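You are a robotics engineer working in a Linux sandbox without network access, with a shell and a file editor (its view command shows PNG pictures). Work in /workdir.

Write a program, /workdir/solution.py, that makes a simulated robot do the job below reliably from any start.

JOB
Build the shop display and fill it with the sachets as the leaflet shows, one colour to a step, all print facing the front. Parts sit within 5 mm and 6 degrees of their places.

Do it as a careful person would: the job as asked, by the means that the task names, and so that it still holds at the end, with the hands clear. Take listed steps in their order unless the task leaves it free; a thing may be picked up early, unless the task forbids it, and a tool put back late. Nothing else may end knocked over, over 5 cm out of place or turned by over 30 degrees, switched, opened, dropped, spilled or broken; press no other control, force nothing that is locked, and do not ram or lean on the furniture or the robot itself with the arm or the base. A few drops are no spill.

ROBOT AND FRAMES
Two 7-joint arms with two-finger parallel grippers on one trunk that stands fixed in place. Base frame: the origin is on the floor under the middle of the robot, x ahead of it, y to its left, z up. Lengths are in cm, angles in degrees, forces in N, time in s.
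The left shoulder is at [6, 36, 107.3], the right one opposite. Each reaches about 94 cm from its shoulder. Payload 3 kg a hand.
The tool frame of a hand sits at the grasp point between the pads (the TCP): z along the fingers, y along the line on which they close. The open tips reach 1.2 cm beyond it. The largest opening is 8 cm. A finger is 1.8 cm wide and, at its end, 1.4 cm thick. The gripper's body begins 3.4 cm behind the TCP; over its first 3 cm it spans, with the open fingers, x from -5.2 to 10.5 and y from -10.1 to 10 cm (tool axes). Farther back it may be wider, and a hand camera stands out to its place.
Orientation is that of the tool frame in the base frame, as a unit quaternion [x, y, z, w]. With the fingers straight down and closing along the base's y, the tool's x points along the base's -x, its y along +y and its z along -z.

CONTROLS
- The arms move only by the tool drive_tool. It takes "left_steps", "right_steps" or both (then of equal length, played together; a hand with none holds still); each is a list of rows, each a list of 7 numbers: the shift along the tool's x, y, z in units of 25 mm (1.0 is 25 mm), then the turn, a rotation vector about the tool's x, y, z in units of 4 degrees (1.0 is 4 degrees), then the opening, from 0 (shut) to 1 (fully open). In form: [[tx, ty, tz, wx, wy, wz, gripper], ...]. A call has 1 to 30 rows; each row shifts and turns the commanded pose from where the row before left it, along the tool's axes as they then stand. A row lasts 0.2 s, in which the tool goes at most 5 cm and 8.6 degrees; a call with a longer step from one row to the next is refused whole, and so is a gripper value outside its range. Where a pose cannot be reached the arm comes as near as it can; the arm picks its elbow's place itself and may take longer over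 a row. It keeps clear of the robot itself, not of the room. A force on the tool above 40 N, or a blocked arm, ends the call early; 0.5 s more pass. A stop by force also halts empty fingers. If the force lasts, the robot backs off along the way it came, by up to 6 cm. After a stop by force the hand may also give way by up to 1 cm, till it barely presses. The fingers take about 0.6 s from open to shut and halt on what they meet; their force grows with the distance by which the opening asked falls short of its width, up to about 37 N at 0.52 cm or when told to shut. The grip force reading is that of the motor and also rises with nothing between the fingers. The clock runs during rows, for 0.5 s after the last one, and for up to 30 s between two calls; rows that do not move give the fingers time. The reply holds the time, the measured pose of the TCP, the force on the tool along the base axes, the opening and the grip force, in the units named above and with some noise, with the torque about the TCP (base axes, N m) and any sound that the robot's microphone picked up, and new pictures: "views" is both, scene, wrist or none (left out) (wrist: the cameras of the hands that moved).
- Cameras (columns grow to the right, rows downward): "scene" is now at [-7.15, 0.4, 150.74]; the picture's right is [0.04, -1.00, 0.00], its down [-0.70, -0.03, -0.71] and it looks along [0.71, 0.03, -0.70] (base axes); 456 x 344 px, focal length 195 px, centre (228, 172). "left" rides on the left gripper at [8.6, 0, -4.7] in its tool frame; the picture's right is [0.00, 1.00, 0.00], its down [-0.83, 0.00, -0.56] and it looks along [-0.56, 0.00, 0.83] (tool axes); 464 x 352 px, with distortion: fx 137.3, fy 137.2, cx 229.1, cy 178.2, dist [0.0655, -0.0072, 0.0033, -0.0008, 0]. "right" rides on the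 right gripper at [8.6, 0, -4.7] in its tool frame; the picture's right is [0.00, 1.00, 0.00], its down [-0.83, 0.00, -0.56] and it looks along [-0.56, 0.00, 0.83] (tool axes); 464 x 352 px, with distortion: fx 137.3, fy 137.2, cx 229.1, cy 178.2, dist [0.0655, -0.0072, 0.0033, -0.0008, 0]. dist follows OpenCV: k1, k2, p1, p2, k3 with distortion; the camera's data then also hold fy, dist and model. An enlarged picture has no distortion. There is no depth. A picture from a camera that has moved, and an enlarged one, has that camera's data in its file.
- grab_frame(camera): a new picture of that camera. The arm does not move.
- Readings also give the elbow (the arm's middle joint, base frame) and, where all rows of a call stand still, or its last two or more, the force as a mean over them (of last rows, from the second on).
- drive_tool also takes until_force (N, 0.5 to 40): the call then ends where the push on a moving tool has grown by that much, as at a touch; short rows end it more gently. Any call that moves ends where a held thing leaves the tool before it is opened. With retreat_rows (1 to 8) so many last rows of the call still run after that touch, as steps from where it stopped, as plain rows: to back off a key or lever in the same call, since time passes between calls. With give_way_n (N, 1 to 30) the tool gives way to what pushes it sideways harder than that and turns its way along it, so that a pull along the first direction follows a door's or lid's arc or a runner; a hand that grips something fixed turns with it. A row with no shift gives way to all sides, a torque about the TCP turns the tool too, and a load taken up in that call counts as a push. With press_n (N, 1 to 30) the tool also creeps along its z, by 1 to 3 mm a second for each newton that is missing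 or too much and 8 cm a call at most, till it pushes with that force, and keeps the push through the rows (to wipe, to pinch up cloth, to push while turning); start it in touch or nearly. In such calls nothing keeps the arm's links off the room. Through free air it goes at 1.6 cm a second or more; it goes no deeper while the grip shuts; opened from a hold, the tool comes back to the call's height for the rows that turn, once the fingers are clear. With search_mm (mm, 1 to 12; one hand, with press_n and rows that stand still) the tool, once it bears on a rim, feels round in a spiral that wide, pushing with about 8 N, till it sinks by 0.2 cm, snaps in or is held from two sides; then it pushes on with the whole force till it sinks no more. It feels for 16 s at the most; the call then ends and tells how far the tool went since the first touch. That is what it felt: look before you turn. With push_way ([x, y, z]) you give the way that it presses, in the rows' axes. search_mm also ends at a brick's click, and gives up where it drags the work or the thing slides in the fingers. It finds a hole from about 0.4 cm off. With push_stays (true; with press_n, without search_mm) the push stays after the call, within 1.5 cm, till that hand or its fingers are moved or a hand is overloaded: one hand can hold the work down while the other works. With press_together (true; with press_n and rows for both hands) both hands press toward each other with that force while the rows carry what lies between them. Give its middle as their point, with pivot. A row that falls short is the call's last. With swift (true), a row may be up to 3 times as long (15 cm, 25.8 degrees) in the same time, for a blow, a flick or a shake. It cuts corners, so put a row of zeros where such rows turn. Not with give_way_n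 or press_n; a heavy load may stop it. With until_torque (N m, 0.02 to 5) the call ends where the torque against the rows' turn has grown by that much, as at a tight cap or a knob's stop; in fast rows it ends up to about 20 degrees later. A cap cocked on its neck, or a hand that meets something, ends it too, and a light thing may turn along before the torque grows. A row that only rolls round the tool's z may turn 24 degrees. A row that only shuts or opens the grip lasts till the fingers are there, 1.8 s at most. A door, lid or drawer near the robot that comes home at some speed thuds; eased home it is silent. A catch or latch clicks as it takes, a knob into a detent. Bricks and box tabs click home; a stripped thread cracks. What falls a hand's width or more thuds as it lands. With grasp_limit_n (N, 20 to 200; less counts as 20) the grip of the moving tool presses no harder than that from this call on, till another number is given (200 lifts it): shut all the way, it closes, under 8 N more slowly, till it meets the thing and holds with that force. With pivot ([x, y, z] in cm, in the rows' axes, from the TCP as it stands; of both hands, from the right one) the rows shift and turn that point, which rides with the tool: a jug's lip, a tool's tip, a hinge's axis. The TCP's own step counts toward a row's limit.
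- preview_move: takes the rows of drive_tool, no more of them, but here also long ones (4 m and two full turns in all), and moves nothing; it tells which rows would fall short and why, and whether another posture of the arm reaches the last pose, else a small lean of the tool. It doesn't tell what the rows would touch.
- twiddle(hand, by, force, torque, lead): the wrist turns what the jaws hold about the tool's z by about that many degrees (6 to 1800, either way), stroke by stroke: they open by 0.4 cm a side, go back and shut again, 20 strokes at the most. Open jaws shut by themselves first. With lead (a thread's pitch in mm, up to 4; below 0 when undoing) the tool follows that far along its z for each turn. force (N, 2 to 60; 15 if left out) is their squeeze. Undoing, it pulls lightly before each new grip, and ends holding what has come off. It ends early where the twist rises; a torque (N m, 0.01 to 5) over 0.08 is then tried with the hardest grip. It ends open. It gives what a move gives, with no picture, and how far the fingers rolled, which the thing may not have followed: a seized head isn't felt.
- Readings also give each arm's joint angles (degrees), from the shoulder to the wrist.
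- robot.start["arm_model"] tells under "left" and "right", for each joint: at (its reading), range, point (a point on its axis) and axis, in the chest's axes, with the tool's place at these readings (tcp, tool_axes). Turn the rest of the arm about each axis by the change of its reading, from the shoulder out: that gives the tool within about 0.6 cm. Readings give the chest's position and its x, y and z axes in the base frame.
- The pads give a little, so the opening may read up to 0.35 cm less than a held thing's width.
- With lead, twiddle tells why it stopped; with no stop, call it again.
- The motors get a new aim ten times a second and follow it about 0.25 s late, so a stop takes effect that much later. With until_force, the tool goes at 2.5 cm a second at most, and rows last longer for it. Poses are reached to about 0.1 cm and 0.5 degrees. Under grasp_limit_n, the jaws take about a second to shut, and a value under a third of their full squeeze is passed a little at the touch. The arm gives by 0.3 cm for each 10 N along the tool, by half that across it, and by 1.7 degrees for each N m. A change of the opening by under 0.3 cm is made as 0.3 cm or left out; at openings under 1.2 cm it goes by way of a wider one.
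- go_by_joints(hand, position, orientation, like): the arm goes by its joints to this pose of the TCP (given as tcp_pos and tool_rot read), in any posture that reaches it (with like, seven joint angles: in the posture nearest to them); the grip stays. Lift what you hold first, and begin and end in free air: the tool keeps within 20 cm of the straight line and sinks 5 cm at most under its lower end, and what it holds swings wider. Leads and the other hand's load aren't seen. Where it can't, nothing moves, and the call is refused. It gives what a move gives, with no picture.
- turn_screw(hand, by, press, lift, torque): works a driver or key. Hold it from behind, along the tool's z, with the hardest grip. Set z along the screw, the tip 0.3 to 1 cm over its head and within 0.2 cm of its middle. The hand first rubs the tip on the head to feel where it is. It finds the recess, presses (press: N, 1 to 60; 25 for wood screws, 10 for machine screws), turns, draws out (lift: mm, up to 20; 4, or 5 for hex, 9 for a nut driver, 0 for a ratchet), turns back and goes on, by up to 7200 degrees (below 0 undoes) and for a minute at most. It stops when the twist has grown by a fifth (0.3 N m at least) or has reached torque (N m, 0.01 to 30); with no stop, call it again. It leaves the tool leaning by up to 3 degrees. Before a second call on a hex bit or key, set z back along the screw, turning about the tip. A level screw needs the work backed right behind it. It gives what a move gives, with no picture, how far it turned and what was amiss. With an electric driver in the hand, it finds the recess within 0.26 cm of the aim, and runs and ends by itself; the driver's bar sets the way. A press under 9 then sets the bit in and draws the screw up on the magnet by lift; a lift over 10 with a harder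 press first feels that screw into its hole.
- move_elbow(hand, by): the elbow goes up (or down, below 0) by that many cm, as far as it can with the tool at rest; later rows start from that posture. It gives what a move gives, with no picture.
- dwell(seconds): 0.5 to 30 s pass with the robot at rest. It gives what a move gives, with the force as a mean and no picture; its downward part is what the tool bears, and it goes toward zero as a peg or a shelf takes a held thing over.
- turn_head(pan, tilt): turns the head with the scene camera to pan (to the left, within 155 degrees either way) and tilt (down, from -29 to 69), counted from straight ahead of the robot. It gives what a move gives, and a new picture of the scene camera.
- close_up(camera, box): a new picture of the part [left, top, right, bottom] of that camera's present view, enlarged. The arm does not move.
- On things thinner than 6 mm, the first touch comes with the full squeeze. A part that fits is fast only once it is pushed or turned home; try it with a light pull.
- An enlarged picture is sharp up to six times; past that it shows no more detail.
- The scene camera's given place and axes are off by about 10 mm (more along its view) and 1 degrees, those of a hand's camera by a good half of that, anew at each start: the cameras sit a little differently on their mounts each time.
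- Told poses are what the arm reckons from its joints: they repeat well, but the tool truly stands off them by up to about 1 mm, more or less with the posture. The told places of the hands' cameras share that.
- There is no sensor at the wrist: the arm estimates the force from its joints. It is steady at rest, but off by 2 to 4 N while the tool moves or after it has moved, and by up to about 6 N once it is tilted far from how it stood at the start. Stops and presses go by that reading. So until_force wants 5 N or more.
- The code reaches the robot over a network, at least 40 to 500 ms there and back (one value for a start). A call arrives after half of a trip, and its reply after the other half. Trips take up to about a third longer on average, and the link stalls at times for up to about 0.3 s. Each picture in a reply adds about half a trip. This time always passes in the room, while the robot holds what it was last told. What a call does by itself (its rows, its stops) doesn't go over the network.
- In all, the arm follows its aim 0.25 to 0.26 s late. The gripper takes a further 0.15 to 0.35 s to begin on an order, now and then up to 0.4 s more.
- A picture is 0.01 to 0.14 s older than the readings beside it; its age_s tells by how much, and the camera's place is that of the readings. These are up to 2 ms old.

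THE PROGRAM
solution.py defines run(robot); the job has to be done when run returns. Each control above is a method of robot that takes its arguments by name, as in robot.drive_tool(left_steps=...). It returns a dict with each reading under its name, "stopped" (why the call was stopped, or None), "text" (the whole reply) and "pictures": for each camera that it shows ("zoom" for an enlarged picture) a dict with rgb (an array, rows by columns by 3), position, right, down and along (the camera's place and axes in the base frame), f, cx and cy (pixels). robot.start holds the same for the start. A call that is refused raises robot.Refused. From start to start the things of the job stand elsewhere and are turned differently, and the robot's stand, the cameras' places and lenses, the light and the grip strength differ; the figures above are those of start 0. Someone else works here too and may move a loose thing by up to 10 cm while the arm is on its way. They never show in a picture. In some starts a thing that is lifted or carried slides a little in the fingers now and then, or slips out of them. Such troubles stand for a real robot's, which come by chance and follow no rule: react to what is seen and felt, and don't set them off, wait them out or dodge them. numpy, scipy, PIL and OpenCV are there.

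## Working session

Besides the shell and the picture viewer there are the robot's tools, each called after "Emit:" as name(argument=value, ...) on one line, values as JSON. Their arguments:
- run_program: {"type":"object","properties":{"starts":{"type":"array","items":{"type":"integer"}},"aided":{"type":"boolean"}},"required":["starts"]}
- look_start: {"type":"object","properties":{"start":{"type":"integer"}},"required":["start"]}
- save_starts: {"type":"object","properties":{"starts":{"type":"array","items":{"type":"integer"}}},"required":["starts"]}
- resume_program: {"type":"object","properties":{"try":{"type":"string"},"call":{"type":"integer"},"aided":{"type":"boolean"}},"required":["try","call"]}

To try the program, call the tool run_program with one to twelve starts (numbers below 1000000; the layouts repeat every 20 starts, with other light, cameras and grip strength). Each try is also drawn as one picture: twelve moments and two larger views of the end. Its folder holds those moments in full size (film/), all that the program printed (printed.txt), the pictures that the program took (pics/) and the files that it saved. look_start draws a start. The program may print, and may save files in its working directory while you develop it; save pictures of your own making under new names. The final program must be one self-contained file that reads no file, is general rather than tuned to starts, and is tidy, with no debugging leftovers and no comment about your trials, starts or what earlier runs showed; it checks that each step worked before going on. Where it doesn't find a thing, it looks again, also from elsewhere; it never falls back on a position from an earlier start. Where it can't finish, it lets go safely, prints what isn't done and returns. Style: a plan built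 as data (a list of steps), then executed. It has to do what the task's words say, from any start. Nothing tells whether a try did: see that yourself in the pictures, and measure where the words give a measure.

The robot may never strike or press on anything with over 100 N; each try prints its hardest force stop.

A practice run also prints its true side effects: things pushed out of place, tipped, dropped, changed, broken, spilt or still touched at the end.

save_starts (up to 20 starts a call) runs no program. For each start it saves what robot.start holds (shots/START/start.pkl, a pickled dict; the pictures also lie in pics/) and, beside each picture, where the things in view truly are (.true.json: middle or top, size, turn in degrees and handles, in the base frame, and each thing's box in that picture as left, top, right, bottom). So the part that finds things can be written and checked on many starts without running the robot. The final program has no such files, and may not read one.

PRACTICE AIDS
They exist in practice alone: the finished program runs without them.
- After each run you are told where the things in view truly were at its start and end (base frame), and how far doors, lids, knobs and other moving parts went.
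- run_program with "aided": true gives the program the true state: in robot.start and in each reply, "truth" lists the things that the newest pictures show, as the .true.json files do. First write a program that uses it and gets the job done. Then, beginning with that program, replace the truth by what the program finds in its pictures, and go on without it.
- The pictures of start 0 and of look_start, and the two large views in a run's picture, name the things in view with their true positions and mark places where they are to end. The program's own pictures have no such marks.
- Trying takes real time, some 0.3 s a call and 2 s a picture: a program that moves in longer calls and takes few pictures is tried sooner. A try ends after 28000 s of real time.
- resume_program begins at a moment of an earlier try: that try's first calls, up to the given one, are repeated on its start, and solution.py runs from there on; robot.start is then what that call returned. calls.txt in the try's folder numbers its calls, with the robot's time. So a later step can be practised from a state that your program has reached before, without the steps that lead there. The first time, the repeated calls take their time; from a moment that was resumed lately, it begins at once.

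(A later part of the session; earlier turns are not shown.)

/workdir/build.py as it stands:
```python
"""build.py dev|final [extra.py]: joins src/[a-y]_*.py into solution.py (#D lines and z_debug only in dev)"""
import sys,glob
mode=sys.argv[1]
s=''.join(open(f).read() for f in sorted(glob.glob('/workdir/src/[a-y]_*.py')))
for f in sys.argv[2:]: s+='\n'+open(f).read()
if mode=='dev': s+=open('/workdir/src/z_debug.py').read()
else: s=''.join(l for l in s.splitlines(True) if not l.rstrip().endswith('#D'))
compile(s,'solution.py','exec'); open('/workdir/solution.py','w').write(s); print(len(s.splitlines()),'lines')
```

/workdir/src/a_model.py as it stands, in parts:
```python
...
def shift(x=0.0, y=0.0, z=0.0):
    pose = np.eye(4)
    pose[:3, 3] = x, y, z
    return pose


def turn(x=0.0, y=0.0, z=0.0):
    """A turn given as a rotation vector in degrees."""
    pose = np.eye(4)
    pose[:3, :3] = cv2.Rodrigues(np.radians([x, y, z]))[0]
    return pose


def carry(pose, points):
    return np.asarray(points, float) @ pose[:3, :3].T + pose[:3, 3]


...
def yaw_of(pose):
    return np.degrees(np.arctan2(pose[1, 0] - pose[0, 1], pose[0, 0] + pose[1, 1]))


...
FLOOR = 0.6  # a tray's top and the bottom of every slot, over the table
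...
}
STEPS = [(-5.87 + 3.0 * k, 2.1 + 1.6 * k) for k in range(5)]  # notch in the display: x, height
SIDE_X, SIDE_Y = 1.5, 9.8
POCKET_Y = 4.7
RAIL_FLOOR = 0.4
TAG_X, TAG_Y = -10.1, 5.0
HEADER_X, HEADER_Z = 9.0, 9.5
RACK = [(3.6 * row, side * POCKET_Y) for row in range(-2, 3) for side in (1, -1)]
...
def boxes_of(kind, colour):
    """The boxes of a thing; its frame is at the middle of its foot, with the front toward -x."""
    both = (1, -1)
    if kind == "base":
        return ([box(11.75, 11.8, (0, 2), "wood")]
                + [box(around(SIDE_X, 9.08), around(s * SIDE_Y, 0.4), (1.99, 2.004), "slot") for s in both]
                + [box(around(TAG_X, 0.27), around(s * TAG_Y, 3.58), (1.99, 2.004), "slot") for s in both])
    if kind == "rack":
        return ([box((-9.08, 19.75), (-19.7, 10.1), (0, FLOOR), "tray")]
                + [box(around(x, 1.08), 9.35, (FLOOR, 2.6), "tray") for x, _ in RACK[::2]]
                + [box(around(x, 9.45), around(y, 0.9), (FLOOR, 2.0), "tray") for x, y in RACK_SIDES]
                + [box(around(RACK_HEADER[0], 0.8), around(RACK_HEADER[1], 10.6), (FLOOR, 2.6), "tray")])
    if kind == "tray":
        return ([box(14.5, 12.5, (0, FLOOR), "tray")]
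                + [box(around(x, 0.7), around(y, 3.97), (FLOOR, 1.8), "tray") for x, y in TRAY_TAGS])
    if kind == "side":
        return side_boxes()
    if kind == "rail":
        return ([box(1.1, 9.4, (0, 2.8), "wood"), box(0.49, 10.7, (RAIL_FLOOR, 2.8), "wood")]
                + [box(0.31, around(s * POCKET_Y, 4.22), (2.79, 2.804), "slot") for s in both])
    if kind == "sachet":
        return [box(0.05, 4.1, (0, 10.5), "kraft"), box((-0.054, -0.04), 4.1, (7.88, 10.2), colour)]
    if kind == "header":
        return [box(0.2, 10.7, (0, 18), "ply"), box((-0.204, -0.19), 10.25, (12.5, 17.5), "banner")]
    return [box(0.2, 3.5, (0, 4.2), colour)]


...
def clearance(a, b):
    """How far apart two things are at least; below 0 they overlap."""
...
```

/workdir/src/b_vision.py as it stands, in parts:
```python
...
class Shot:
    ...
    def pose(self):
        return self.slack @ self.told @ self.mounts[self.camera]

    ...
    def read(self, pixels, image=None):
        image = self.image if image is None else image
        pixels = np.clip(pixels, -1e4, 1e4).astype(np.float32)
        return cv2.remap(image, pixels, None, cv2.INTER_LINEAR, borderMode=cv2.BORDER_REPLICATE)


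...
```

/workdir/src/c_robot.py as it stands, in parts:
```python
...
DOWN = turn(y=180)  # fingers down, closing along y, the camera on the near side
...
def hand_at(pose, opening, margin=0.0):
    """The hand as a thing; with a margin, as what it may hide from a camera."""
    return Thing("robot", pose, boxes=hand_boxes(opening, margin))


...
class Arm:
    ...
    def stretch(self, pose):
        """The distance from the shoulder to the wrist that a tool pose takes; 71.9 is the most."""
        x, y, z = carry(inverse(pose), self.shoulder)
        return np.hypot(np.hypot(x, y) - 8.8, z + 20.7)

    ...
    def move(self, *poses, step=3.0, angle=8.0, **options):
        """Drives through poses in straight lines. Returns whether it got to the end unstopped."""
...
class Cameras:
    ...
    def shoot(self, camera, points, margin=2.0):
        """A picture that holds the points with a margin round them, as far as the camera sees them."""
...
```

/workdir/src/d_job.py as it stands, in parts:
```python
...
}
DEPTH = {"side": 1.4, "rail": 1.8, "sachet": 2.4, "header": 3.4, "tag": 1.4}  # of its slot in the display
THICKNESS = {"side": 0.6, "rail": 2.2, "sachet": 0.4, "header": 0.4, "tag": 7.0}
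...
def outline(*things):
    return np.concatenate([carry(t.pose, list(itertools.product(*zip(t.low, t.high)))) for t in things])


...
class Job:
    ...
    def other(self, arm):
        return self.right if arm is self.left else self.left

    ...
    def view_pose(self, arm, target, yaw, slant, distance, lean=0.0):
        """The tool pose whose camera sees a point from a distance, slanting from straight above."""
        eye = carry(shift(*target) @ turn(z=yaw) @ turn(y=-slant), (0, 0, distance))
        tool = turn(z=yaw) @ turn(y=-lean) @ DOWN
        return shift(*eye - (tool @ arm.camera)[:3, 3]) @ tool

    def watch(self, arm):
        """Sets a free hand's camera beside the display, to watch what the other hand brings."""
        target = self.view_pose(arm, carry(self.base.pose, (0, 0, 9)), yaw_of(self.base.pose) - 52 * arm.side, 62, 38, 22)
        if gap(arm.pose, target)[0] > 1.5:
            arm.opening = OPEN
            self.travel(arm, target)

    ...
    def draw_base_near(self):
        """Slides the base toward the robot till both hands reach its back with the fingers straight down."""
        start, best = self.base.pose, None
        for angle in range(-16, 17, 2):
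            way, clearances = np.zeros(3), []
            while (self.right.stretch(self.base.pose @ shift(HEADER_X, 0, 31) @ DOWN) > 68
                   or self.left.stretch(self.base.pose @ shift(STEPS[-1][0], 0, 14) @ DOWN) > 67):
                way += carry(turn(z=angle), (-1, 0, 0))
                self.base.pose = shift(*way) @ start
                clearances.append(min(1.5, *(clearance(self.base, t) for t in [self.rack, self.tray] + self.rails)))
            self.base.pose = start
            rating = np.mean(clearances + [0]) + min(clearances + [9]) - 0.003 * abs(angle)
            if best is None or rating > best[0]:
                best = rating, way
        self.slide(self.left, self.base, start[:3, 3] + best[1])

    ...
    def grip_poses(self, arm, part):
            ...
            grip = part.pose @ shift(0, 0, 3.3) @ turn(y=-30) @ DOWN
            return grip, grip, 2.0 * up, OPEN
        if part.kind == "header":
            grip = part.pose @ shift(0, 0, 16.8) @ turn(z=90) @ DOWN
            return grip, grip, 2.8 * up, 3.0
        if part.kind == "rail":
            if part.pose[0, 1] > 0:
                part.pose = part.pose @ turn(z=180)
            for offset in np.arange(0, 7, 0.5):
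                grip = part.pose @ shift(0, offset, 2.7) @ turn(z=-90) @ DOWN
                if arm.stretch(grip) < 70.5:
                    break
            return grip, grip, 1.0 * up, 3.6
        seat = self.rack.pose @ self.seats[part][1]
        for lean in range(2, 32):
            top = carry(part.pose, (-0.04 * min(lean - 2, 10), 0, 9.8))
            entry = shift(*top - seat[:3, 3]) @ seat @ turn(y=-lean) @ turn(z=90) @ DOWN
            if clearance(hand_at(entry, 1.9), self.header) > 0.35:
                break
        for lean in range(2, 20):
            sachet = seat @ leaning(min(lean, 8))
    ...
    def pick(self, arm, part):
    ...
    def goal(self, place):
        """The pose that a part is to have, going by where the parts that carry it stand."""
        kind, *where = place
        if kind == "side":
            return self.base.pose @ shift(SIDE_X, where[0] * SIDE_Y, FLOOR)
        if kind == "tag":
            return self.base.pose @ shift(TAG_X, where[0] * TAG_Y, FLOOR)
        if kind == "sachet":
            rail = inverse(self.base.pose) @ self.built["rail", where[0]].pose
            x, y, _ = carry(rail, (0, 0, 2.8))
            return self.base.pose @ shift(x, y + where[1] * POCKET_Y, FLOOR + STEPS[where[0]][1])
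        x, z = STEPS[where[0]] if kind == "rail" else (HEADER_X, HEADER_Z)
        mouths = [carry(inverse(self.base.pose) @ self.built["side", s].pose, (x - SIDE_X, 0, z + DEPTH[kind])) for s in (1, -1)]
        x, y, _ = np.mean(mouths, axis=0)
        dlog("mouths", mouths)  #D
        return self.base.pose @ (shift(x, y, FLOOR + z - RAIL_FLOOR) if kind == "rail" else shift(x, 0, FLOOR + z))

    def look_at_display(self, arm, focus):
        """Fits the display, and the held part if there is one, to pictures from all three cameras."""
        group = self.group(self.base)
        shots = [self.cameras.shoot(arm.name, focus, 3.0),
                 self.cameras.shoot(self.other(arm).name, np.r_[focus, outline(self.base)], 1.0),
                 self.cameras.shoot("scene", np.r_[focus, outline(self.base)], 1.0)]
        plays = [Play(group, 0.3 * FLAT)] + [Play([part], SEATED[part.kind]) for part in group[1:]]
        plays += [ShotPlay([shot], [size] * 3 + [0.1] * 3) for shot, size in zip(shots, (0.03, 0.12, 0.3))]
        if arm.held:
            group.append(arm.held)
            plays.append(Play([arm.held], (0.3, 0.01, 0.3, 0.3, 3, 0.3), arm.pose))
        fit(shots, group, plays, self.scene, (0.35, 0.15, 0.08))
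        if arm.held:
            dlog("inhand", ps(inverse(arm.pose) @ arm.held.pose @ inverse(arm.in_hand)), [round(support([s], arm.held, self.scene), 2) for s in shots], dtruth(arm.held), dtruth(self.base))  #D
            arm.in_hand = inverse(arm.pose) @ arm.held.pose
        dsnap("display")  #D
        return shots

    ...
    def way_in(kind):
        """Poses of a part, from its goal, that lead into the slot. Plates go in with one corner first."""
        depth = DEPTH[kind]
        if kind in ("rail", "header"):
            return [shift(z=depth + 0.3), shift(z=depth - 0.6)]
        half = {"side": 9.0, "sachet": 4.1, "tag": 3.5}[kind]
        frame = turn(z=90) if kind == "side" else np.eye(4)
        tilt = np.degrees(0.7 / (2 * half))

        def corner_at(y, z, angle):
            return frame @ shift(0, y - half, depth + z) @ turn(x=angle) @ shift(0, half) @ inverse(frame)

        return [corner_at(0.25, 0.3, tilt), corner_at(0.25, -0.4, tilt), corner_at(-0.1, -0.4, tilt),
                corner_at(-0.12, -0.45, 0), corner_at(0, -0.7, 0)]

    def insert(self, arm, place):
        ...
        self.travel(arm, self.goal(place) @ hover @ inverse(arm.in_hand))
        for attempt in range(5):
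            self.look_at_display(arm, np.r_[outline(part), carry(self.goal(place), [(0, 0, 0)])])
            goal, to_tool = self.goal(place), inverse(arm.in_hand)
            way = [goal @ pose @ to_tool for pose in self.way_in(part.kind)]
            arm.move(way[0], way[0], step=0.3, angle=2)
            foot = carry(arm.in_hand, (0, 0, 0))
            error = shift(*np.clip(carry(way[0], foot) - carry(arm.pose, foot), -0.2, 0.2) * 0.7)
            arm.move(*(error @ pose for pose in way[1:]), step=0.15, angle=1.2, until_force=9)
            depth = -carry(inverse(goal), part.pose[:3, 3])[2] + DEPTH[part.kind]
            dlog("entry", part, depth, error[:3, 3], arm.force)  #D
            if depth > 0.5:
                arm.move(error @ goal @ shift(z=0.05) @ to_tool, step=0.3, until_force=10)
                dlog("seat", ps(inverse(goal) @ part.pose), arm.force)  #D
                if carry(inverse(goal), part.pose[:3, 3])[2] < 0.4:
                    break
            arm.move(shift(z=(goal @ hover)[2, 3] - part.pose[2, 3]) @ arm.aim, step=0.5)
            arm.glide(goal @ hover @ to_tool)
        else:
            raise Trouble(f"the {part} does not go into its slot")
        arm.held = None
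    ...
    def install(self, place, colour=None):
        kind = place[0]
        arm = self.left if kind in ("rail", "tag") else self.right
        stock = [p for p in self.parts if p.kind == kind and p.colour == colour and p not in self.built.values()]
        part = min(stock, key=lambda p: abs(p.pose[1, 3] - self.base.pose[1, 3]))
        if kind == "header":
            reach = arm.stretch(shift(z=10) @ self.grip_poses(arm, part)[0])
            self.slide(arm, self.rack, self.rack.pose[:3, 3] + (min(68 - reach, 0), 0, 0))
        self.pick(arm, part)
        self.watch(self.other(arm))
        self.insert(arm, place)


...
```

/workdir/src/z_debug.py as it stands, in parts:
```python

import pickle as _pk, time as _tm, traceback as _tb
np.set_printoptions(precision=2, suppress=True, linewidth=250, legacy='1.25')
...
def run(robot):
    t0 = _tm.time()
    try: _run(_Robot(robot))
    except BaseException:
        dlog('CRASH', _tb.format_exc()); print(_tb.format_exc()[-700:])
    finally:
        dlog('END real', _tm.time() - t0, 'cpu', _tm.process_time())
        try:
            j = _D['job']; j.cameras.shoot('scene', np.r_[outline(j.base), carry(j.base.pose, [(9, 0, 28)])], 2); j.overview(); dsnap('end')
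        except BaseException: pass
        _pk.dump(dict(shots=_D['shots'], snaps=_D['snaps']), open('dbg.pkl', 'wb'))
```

View /workdir/pics/m.png

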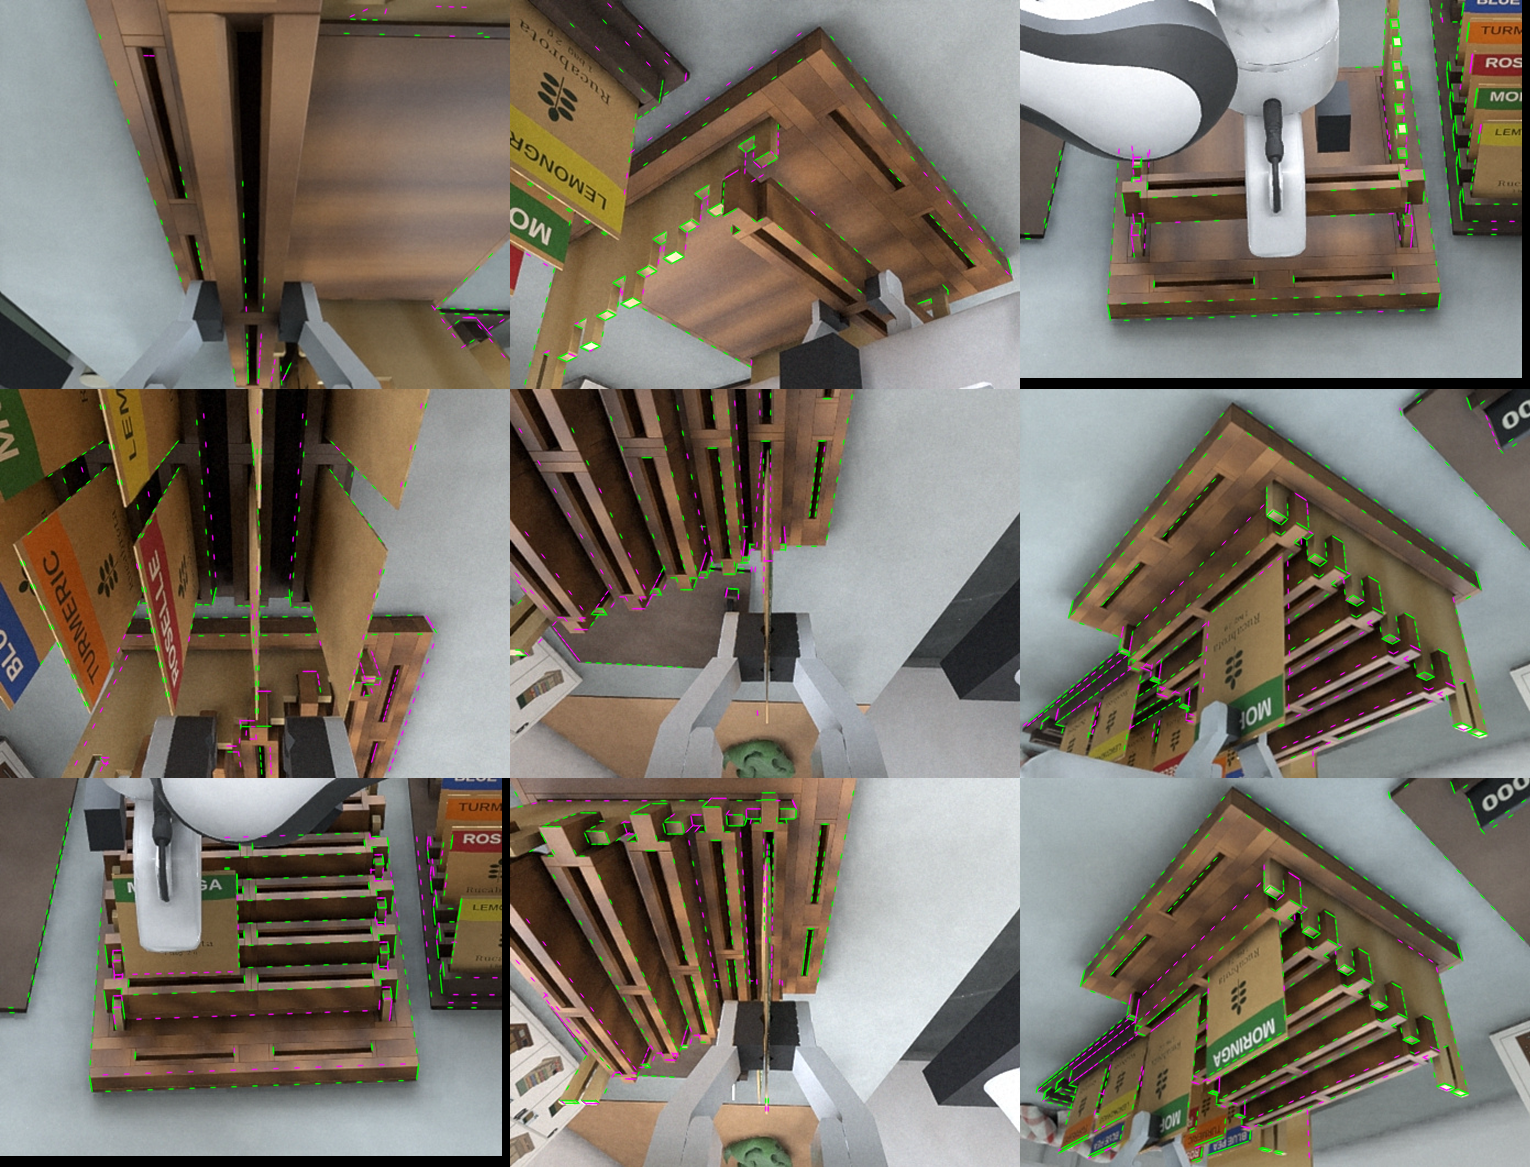

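```bash
cd /workdir && python3 - <<'E'
p='src/a_model.py'; s=open(p).read()
s=s.replace("2.1 + 1.6 * k","2.0 + 1.6 * k").replace("RAIL_FLOOR = 0.4\n","").replace("(RAIL_FLOOR, 2.8)","(0, 2.8)").replace("HEADER_X, HEADER_Z = 9.0, 9.5","HEADER_X, HEADER_Z = 9.0, 9.4").replace("12.9","12.8")
s=s.replace('(0, 10.5), "kraft"','(0, 10.42), "kraft"').replace("(7.88, 10.2)","(7.82, 10.14)")
open(p,'w').write(s)
p='src/d_job.py'; s=open(p).read()
s=s.replace('"sachet": 2.4,','"sachet": 2.2,').replace("FLOOR + STEPS[where[0]][1])","2 * FLOOR + STEPS[where[0]][1])")
s=s.replace('''self.base.pose @ (shift(x, y, FLOOR + z - RAIL_FLOOR) if kind == "rail" else shift(x, 0, FLOOR + z))''','''self.base.pose @ shift(x, y if kind == "rail" else 0, FLOOR + z)''')
s=s.replace("(0.3, 0.01, 0.3, 0.3, 3, 0.3)","(0.3, 0, 0.3, 0, 3, 0)")
open(p,'w').write(s)
E
python3 build.py dev; grep mouths runs/011_start1/log.txt | cut -c1-150 | awk 'NR%3==0'
```

```text
1183 lines
[153 c92 s14] mouths [array([-5.95,  9.8 ,  4.48]), array([-5.91, -9.81,  4.49])]
[178 c111 s17] mouths [array([-2.96,  9.82,  6.07]), array([-2.89, -9.85,  6.08])]
[202 c130 s20] mouths [array([0.04, 9.8 , 7.67]), array([ 0.08, -9.85,  7.66])]
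[228 c149 s23] mouths [array([3.05, 9.81, 9.26]), array([ 3.05, -9.86,  9.26])]
[254 c168 s26] mouths [array([ 6.06,  9.84, 10.86]), array([ 5.99, -9.91, 10.85])]
```

Emit:
run_program(starts=[1,3,4,9], aided=true)

```text
start 1: the program ran to its end; ended at 284 s after 204 calls; force stops 0; side effects: display rail1 is still touched; picture: runs/012_start1/film.png
truly, at the start (base frame, cm): display base middle [70.9, 3.0, 73.0], turned -87.0 degrees; stepped side middle [66.3, -35.3, 79.0], turned -90.0 degrees; stepped side middle [66.3, -39.7, 79.0], turned -90.0 degrees; pocket rail middle [73.7, 41.2, 74.0], turned -2.0 degrees; pocket rail middle [73.5, 36.2, 74.0], turned -2.0 degrees; pocket rail middle [73.3, 31.2, 74.0], turned -2.0 degrees; pocket rail middle [73.2, 26.2, 74.0], turned -2.0 degrees; pocket rail middle [73.0, 21.2, 74.0], turned -2.0 degrees; moringa sachet middle [68.3, -26.4, 77.8], turned -90.0 degrees; moringa sachet middle [61.1, -17.0, 77.8], turned -90.0 degrees; roselle sachet middle [71.9, -26.4, 77.8], turned -90.0 degrees; roselle sachet middle [64.7, -17.0, 77.8], turned -90.0 degrees; lemongrass sachet middle [57.5, -17.0, 77.8], turned -90.0 degrees; lemongrass sachet middle [64.7, -26.4, 77.8], turned -90.0 degrees; blue pea sachet middle [61.1, -26.4, 77.8], turned -90.0 degrees; blue pea sachet middle [71.9, -17.0, 77.8], turned -90.0 degrees
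truly, at the end (base frame, cm): display base middle [60.2, 2.5, 73.0], turned -87.0 degrees; stepped side middle [61.2, 12.4, 79.0], turned -87.0 degrees; stepped side middle [62.1, -7.3, 79.0], turned -87.0 degrees; pocket rail middle [73.7, 41.2, 74.0], turned -2.0 degrees; pocket rail middle [63.2, 2.7, 83.6], turned -87.0 degrees; pocket rail middle [60.3, 2.6, 79.2], turned -87.0 degrees; pocket rail middle [57.3, 2.4, 77.6], turned -87.0 degrees; pocket rail middle [54.3, 2.1, 76.0], turned -87.0 degrees; moringa sachet middle [68.3, -26.4, 77.8], turned -90.0 degrees; moringa sachet middle [61.1, -17.0, 77.8], turned -90.0 degrees; roselle sachet middle [71.9, -26.4, 77.8], turned -90.0 degrees; roselle sachet middle [64.7, -17.0, 77.8], turned -90.0 degrees; lemongrass sachet middle [57.5, -17.0, 77.8], turned -90.0 degrees; lemongrass sachet middle [64.7, -26.4, 77.8], turned -90.0 degrees; blue pea sachet middle [61.1, -26.4, 77.8], turned -90.0 degrees; blue pea sachet middle [71.9, -17.0, 77.8], turned -90.0 degrees
Traceback (most recent call last):
  File "solution.py", line 1175, in run
    try: _run(_Robot(robot))
         ~~~~^^^^^^^^^^^^^^^
  File "solution.py", line 1120, in run
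    job.install(("rail", step))
    ~~~~~~~~~~~^^^^^^^^^^^^^^^^
  File "solution.py", line 1103, in install
    self.insert(arm, place)
    ~~~~~~~~~~~^^^^^^^^^^^^
  File "solution.py", line 1081, in insert
    raise Trouble(f"the {part} does not go into its slot")
<run_path>.Trouble: the rail does not go into its slot

start 3: the program ran to its end; ended at 288 s after 175 calls; force stops 0; side effects: none; picture: runs/012_start3/film.png
truly, at the start (base frame, cm): display base middle [72.8, 3.4, 73.0], turned -89.0 degrees; stepped side middle [65.8, -35.1, 79.0], turned -93.0 degrees; stepped side middle [65.6, -39.5, 79.0], turned -93.0 degrees; pocket rail middle [73.3, 41.0, 74.0], turned 0.0 degrees; pocket rail middle [73.3, 36.0, 74.0], turned 0.0 degrees; pocket rail middle [73.3, 31.0, 74.0], turned 0.0 degrees; pocket rail middle [73.3, 26.0, 74.0], turned 0.0 degrees; pocket rail middle [73.3, 21.0, 74.0], turned 0.0 degrees; moringa sachet middle [68.2, -26.3, 77.8], turned -93.0 degrees; moringa sachet middle [61.4, -16.6, 77.8], turned -93.0 degrees; roselle sachet middle [71.8, -26.4, 77.8], turned -93.0 degrees; roselle sachet middle [65.0, -16.7, 77.8], turned -93.0 degrees; lemongrass sachet middle [57.8, -16.4, 77.8], turned -93.0 degrees; lemongrass sachet middle [64.6, -26.1, 77.8], turned -93.0 degrees; blue pea sachet middle [61.0, -25.9, 77.8], turned -93.0 degrees; blue pea sachet middle [72.2, -17.0, 77.8], turned -93.0 degrees
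truly, at the end (base frame, cm): display base middle [60.0, 2.7, 73.0], turned -89.0 degrees; stepped side middle [61.2, 12.5, 79.0], turned -89.0 degrees; stepped side middle [61.6, -7.3, 79.1], turned -89.0 degrees; pocket rail middle [73.3, 41.3, 74.0], turned 0.0 degrees; pocket rail middle [63.0, 2.6, 80.8], turned -89.0 degrees; pocket rail middle [60.0, 2.6, 79.2], turned -89.0 degrees; pocket rail middle [57.0, 2.4, 77.6], turned -89.0 degrees; pocket rail middle [54.0, 2.6, 76.0], turned -89.0 degrees; moringa sachet middle [68.2, -26.2, 77.8], turned -93.0 degrees; moringa sachet middle [61.4, -16.5, 77.8], turned -93.0 degrees; roselle sachet middle [71.8, -26.4, 77.8], turned -93.0 degrees; roselle sachet middle [65.0, -16.7, 77.8], turned -93.0 degrees; lemongrass sachet middle [57.8, -16.4, 77.8], turned -93.0 degrees; lemongrass sachet middle [64.6, -26.1, 77.8], turned -93.0 degrees; blue pea sachet middle [61.0, -25.9, 77.8], turned -93.0 degrees; blue pea sachet middle [72.2, -17.0, 77.8], turned -93.0 degrees
lf.insert(arm, place)
    ~~~~~~~~~~~^^^^^^^^^^^^
  File "solution.py", line 1062, in insert
    self.travel(arm, self.goal(place) @ hover @ inverse(arm.in_hand))
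    ~~~~~~~~~~~^^^^^^^^^^^^^^^^^^^^^^^^^^^^^^^^^^^^^^^^^^^^^^^^^^^^^^
  File "solution.py", line 723, in travel
    arm.glide(*over, target, step=2.5 if arm.held else 4.0)
    ~~~~~~~~~^^^^^^^^^^^^^^^^^^^^^^^^^^^^^^^^^^^^^^^^^^^^^^
  File "solution.py", line 591, in glide
    if not self.move(*poses, poses[-1], step=step):
           ~~~~~~~~~^^^^^^^^^^^^^^^^^^^^^^^^^^^^^^
  File "solution.py", line 583, in move
    raise Slipped(f"the {self.held} slipped out of the fingers")
<run_path>.Slipped: the rail slipped out of the fingers

start 4: the program ran to its end; ended at 190 s after 116 calls; force stops 0; side effects: display side0 is still touched; picture: runs/012_start4/film.png
truly, at the start (base frame, cm): display base middle [64.6, -2.1, 73.0], turned -85.0 degrees; stepped side middle [61.3, -40.3, 79.0], turned -90.0 degrees; stepped side middle [61.3, -44.7, 79.0], turned -90.0 degrees; pocket rail middle [68.4, 35.3, 74.0], turned -4.0 degrees; pocket rail middle [68.1, 30.3, 74.0], turned -4.0 degrees; pocket rail middle [67.8, 25.3, 74.0], turned -4.0 degrees; pocket rail middle [67.5, 20.3, 74.0], turned -4.0 degrees; pocket rail middle [67.2, 15.3, 74.0], turned -4.0 degrees; moringa sachet middle [63.3, -31.4, 77.8], turned -90.0 degrees; moringa sachet middle [56.1, -22.0, 77.8], turned -90.0 degrees; roselle sachet middle [66.9, -31.4, 77.8], turned -90.0 degrees; roselle sachet middle [59.7, -22.0, 77.8], turned -90.0 degrees; lemongrass sachet middle [52.5, -22.0, 77.8], turned -90.0 degrees; lemongrass sachet middle [59.7, -31.4, 77.8], turned -90.0 degrees; blue pea sachet middle [56.1, -31.4, 77.8], turned -90.0 degrees; blue pea sachet middle [66.9, -22.0, 77.8], turned -90.0 degrees
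truly, at the end (base frame, cm): display base middle [62.8, -2.4, 73.0], turned -86.0 degrees; stepped side middle [63.6, 7.5, 79.0], turned -86.0 degrees; stepped side middle [64.9, -12.0, 79.0], turned -86.0 degrees; pocket rail middle [68.4, 35.3, 74.0], turned -4.0 degrees; pocket rail middle [68.1, 30.3, 74.0], turned -4.0 degrees; pocket rail middle [67.8, 25.3, 74.0], turned -4.0 degrees; pocket rail middle [67.5, 20.3, 74.0], turned -4.0 degrees; pocket rail middle [67.2, 15.3, 74.0], turned -4.0 degrees; moringa sachet middle [63.3, -31.4, 77.8], turned -90.0 degrees; moringa sachet middle [56.1, -22.0, 77.8], turned -90.0 degrees; roselle sachet middle [66.9, -31.4, 77.8], turned -90.0 degrees; roselle sachet middle [59.7, -22.0, 77.8], turned -90.0 degrees; lemongrass sachet middle [52.5, -22.0, 77.8], turned -90.0 degrees; lemongrass sachet middle [59.7, -31.4, 77.8], turned -90.0 degrees; blue pea sachet middle [56.1, -31.4, 77.8], turned -90.0 degrees; blue pea sachet middle [66.9, -22.0, 77.8], turned -90.0 degrees
Traceback (most recent call last):
  File "solution.py", line 1175, in run
    try: _run(_Robot(robot))
         ~~~~^^^^^^^^^^^^^^^
  File "solution.py", line 1120, in run
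    job.install(("rail", step))
    ~~~~~~~~~~~^^^^^^^^^^^^^^^^
  File "solution.py", line 1101, in install
    self.pick(arm, part)
    ~~~~~~~~~^^^^^^^^^^^
  File "solution.py", line 987, in pick
    raise Trouble(f"the fingers met something over the {part}")
<run_path>.Trouble: the fingers met something over the rail

start 9: the program ran to its end; ended at 153 s after 86 calls; force stops 1, the hardest at 54 N; side effects: display side0 is still touched; picture: runs/012_start9/film.png
truly, at the start (base frame, cm): display base middle [66.3, 3.7, 73.0], turned -87.0 degrees; stepped side middle [61.6, -35.9, 79.0], turned -86.0 degrees; stepped side middle [62.0, -40.3, 79.0], turned -86.0 degrees; pocket rail middle [68.8, 40.3, 74.0], turned 0.0 degrees; pocket rail middle [68.8, 35.3, 74.0], turned 0.0 degrees; pocket rail middle [68.8, 30.3, 74.0], turned 0.0 degrees; pocket rail middle [68.8, 25.3, 74.0], turned 0.0 degrees; pocket rail middle [68.8, 20.3, 74.0], turned 0.0 degrees; moringa sachet middle [63.0, -26.9, 77.8], turned -86.0 degrees; moringa sachet middle [55.2, -18.1, 77.8], turned -86.0 degrees; roselle sachet middle [66.6, -26.7, 77.8], turned -86.0 degrees; roselle sachet middle [58.8, -17.8, 77.8], turned -86.0 degrees; lemongrass sachet middle [51.6, -18.3, 77.8], turned -86.0 degrees; lemongrass sachet middle [59.4, -27.2, 77.8], turned -86.0 degrees; blue pea sachet middle [55.9, -27.4, 77.8], turned -86.0 degrees; blue pea sachet middle [66.0, -17.3, 77.8], turned -86.0 degrees
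truly, at the end (base frame, cm): display base middle [60.4, 3.0, 73.0], turned -86.0 degrees; stepped side middle [61.4, 12.7, 79.1], turned -86.0 degrees; stepped side middle [62.6, -6.7, 79.0], turned -86.0 degrees; pocket rail middle [68.8, 40.3, 74.0], turned 0.0 degrees; pocket rail middle [68.8, 35.3, 74.0], turned 0.0 degrees; pocket rail middle [68.8, 30.3, 74.0], turned 0.0 degrees; pocket rail middle [68.8, 25.3, 74.0], turned 0.0 degrees; pocket rail middle [68.8, 20.3, 74.0], turned 0.0 degrees; moringa sachet middle [63.0, -26.9, 77.8], turned -86.0 degrees; moringa sachet middle [55.2, -18.1, 77.8], turned -86.0 degrees; roselle sachet middle [66.6, -26.7, 77.8], turned -86.0 degrees; roselle sachet middle [58.8, -17.8, 77.8], turned -86.0 degrees; lemongrass sachet middle [51.6, -18.3, 77.8], turned -86.0 degrees; lemongrass sachet middle [59.4, -27.2, 77.8], turned -86.0 degrees; blue pea sachet middle [55.9, -27.4, 77.8], turned -86.0 degrees; blue pea sachet middle [66.0, -17.3, 77.8], turned -86.0 degrees
 _run(_Robot(robot))
         ~~~~^^^^^^^^^^^^^^^
  File "solution.py", line 1120, in run
    job.install(("rail", step))
    ~~~~~~~~~~~^^^^^^^^^^^^^^^^
  File "solution.py", line 1101, in install
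    self.pick(arm, part)
    ~~~~~~~~~^^^^^^^^^^^
  File "solution.py", line 982, in pick
    self.travel(arm, shift(z=5) @ entry)
    ~~~~~~~~~~~^^^^^^^^^^^^^^^^^^^^^^^^^
  File "solution.py", line 723, in travel
    arm.glide(*over, target, step=2.5 if arm.held else 4.0)
    ~~~~~~~~~^^^^^^^^^^^^^^^^^^^^^^^^^^^^^^^^^^^^^^^^^^^^^^
  File "solution.py", line 592, in glide
    raise Trouble(f"the {self.name} hand met something on its way")
<run_path>.Trouble: the left hand met something on its way
```

```bash
cd /workdir && sed -i "s/print(_tb.format_exc()\[-700:\])/print(_tb.format_exc()[-90:])/; s/dlog('CRASH', _tb.format_exc())/dlog('CRASH', ' < '.join(f'{f.name}:{f.lineno}' for f in _tb.extract_tb(_sys.exc_info()[2])[::-1]), repr(_sys.exc_info()[1]))/; s/^import pickle as _pk,/import sys as _sys, pickle as _pk,/" src/z_debug.py; cat > lg.sh <<'E'
#!/bin/bash
# lg.sh RUN [n] : last n lines before the crash/end, compacted
grep -E '^\[' runs/$1/log.txt | sed -E 's/ +/ /g; s/\[ /[/g; s/ \]/]/g; s/array//g; s/(^|[^0-9])0\./\1./g; s/ est-true//g; s/\(?(left|right) hand\)?: //' | tail -${2:-14} | cut -c1-${3:-220}
E
chmod +x lg.sh; ./lg.sh 012_start1 18; echo; ./lg.sh 012_start3 10; echo;  ./lg.sh 012_start4 7; echo; ./lg.sh 012_start9 6
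```

```text
[271 c188 s28] mouths [([3.01, 9.94, 9.2]), ([3.06, -9.93, 9.19])]
[271 c191 s28] inhand [-.01 -.02 -.02 . .75 .02] [.58, .76, .76] <rail [-. .07 -.01] yaw -87.0 tilt 1> <base [-.14 .07 .] yaw -87.0 tilt 0>
[271 c191 s29] mouths [([3.01, 9.96, 9.2]), ([3.06, -9.9 , 9.19])]
[273 c192 s29] mv l [63.11 2.72 84.17] err [.02 -.03 -.05] .2 F [-.2 . .4] w 2.18 q [-25 69 70 97 -70 66 -21]
[275 c193 s29] mv l [63.08 2.74 83.3] err [.11 -.06 .15] .7 F [2.1 -.2 3.1] w 2.18 q [-25 71 70 97 -72 67 -21]
[275 c193 s29] entry rail .42 [-.02 .02 .03] [2.1 -.2 3.1]
[276 c194 s29] mv l [63.08 2.74 84.72] err [-.02 -.01 .02] .2 F [-1. .5 -1.4] w 2.18 q [-25 70 71 98 -70 67 -21]
[277 c195 s29] mv l [63.11 2.72 84.87] err [.07 .01 .05] .2 F [-1.8 .1 -1.9] w 2.18 q [-25 70 71 97 -70 67 -21]
[277 c195 s29] mouths [([3.01, 9.96, 9.2]), ([3.06, -9.9 , 9.19])]
[277 c198 s29] inhand [-.01 .02 .01 . .49 -.] [.49, .79, .79] <rail [.01 .09 -.07] yaw -87.0 tilt 1> <base [-.12 .08 .] yaw -87.0 tilt 0>
[277 c198 s30] mouths [([3.01, 9.95, 9.2]), ([3.06, -9.88, 9.19])]
[280 c199 s30] mv l [63.11 2.75 84.18] err [.01 -.05 -.03] .2 F [-.6 .7 .9] w 2.18 q [-25 70 71 98 -71 66 -21]
[281 c200 s30] mv l [63.09 2.77 83.3] err [.11 -.02 .11] .5 F [1.2 .6 3.9] w 2.18 q [-25 70 70 97 -71 66 -21]
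[281 c200 s30] entry rail .47 [-.01 .03 .02] [1.2 .6 3.9]
[282 c201 s30] mv l [63.09 2.77 84.76] err [-.04 -.04 -.07] .2 F [-1.4 1.3 -2.6] w 2.18 q [-25 69 71 98 -70 66 -21]
[283 c202 s30] mv l [63.11 2.75 84.88] err [.04 -.01 -.11] .2 F [-3.2 1.1 -1.4] w 2.18 q [-25 69 71 98 -70 66 -22]
[283 c202 s30] CRASH Traceback (most recent call last):
[283 c202 s30] END real 511.52 cpu 24.29

[279 c167 s25] mv l [73.12 40.99 80.3] err [.04 .01 -.06] .4 F [.7 -1.4 -.4] w 3.59 q [-50 64 57 93 -61 59 27]
[279 c168 s25] look rail .67 <rail [-.24 -.13 .] yaw .0 tilt 0>
[280 c169 s26] mv l [73.06 40.87 79.3] err [-.03 .01 .03] .5 F [-.3 .1 1.6] w 3.59 q [-49 64 56 92 -61 59 27]
[283 c170 s26] mv l [73.06 40.87 75.3] err [-.02 -.05 -.04] .5 F [.2 -.5 .4] w 3.59 q [-47 68 53 90 -64 56 27]
[284 c171 s26] mv l [73.06 40.87 75.3] err [-.02 -.05 -.03] .6 F [. -1.1 .9] w 2.18 q [-47 68 54 90 -64 56 27]
[286 c172 s26] mv l [73.06 40.87 76.3] err [-.06 -.02 .01] .5 F [.8 -.3 -3.4] w 2.18 q [-48 67 54 91 -63 57 27]
[286 c172 s26] mouths [([6.07, 9.91, 10.81]), ([6.11, -10.01, 10.77])]
[287 c173 s26] mv l [65.88 2.8 86.47] err [7.19 38.07 -3.92] 88.6 F [-2.1 -1.1 -2.2] w .0 q [-51 62 59 93 -60 61 26] STOP row 3 the held thing left the tool
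[287 c173 s26] CRASH Traceback (most recent call last):
[287 c173 s26] END real 462.63 cpu 19.72

[181 c110 s16] placed ('side', -1) [.55, .82, .85] [1.45 -9.8 .6 .19 -. -.] <side [.14 .14 .] yaw -86.0 tilt 0> <base [.05 .22 .] yaw -86.0 tilt 0>
[187 c111 s16] mv l [67.23 15.41 80.3] err [.02 -.02 .06] .2 F [-1.1 -1.1 1.4] w 3.6 q [-16 47 38 102 -40 44 39]
[187 c112 s16] look rail .92 <rail [-.19 .06 .] yaw -4.0 tilt 0>
[188 c113 s17] mv l [67.01 15.36 79.3] err [.05 . .04] .3 F [-1.7 .2 1.2] w 3.6 q [-15 48 37 102 -41 43 40]
[190 c114 s17] mv l [67.01 15.36 75.3] err [.06 . 3.93] .8 F [-1.5 -.6 3.] w 3.6 q [-16 48 38 102 -42 43 40] STOP row 3 touch
[190 c114 s17] CRASH Traceback (most recent call last):
[190 c114 s17] END real 297.56 cpu 13.56

[146 c79 s11] mv r [65.45 -6.67 88.19] err [-.01 .04 .04] .1 F [.6 -.7 .5] w 2.96 q [-10 37 40 107 -46 38 53]
[146 c82 s12] placed ('side', -1) [.74, .87, .87] [1.51 -9.81 .61 .08 . .03] <side [-.24 -.17 .01] yaw -86.0 tilt 0> <base [-.18 -.18 .] yaw -86.0 tilt 0>
[151 c83 s12] mv l [68.66 20.12 80.3] err [.22 -.18 1.44] 3.0 F [-4.1 -.2 28.6] w 3.55 q [-7 40 22 104 -19 37 24]
[152 c84 s12] mv l [68.66 20.12 80.3] err [.47 -.57 1.32] 4.4 F [.1 -1.3 .9] w 3.55 q [-8 40 23 104 -18 37 23] STOP row 2 the force on the tool passed its limit at 54 N (the readings are from after the stop) EXTRA {'stop
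[152 c84 s12] CRASH Traceback (most recent call last):
[152 c84 s12] END real 236.78 cpu 11.41
```

```bash
cd /workdir && python3 - <<'E'
p='src/d_job.py'; s=open(p).read()
def rep(a,b,n=1):
    global s
    assert a in s, a
    s=s.replace(a,b)
rep('''        target = self.view_pose(arm, carry(self.base.pose, (0, 0, 9)), yaw_of(self.base.pose) - 52 * arm.side, 62, 38, 22)
''','''        for yaw in range(52, 80, 3):
            target = self.view_pose(arm, carry(self.base.pose, (0, 0, 9)), -yaw * arm.side, 62, 38, 22)
            if arm.stretch(target) > 28:
                break
''')
rep('''                   or self.left.stretch(self.base.pose @ shift(STEPS[-1][0], 0, 14) @ DOWN) > 67):''',
'''                   or self.base.pose[0, 3] > self.tray.pose[0, 3] - 10.5):''')
rep('''            for offset in np.arange(0, 7, 0.5):
                grip = part.pose @ shift(0, offset, 2.7) @ turn(z=-90) @ DOWN
                if arm.stretch(grip) < 70.5:
                    break
''','''            for offset in sorted(np.arange(-6, 6.1, 0.5), key=abs):
                grip = part.pose @ shift(0, offset, 2.7) @ turn(z=-90) @ DOWN
                if arm.stretch(grip) < 70.5 and min(clearance(hand_at(grip, 3.6), side) for side in self.sides) > 0.8:
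                    break
''')
rep('''        if kind in ("rail", "header"):''','''        if kind == "header":''')
rep('''half = {"side": 9.0,''','''half = {"side": 9.0, "rail": 9.4,''')
rep('''            arm.move(*(error @ pose for pose in way[1:]), step=0.15, angle=1.2, until_force=9)
''','''            free = arm.move(*(error @ pose for pose in way[1:]), step=0.15, angle=1.2, until_force=9)
''')
rep("            if depth > 0.5:\n","            if free or depth > 0.5:\n")
rep('''        self.pick(arm, part)
        self.watch(self.other(arm))
''','''        self.watch(self.other(arm))
        self.pick(arm, part)
''')
rep('''        shots = [self.cameras.shoot(arm.name, focus, 3.0),
                 self.cameras.shoot(self.other(arm).name, np.r_[focus, outline(self.base)], 1.0),
                 self.cameras.shoot("scene", np.r_[focus, outline(self.base)], 1.0)]
''','''        shots = [self.cameras.shoot(self.other(arm).name, np.r_[focus, outline(self.base)], 1.0)]
        if arm.held:
            shots += [self.cameras.shoot(arm.name, focus, 3.0), self.cameras.shoot("scene", np.r_[focus, outline(self.base)], 1.0)]
''')
rep("(0.03, 0.12, 0.3))","(0.12, 0.03, 0.3))")
open(p,'w').write(s)
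E
python3 build.py dev
```

```text
1186 lines
```

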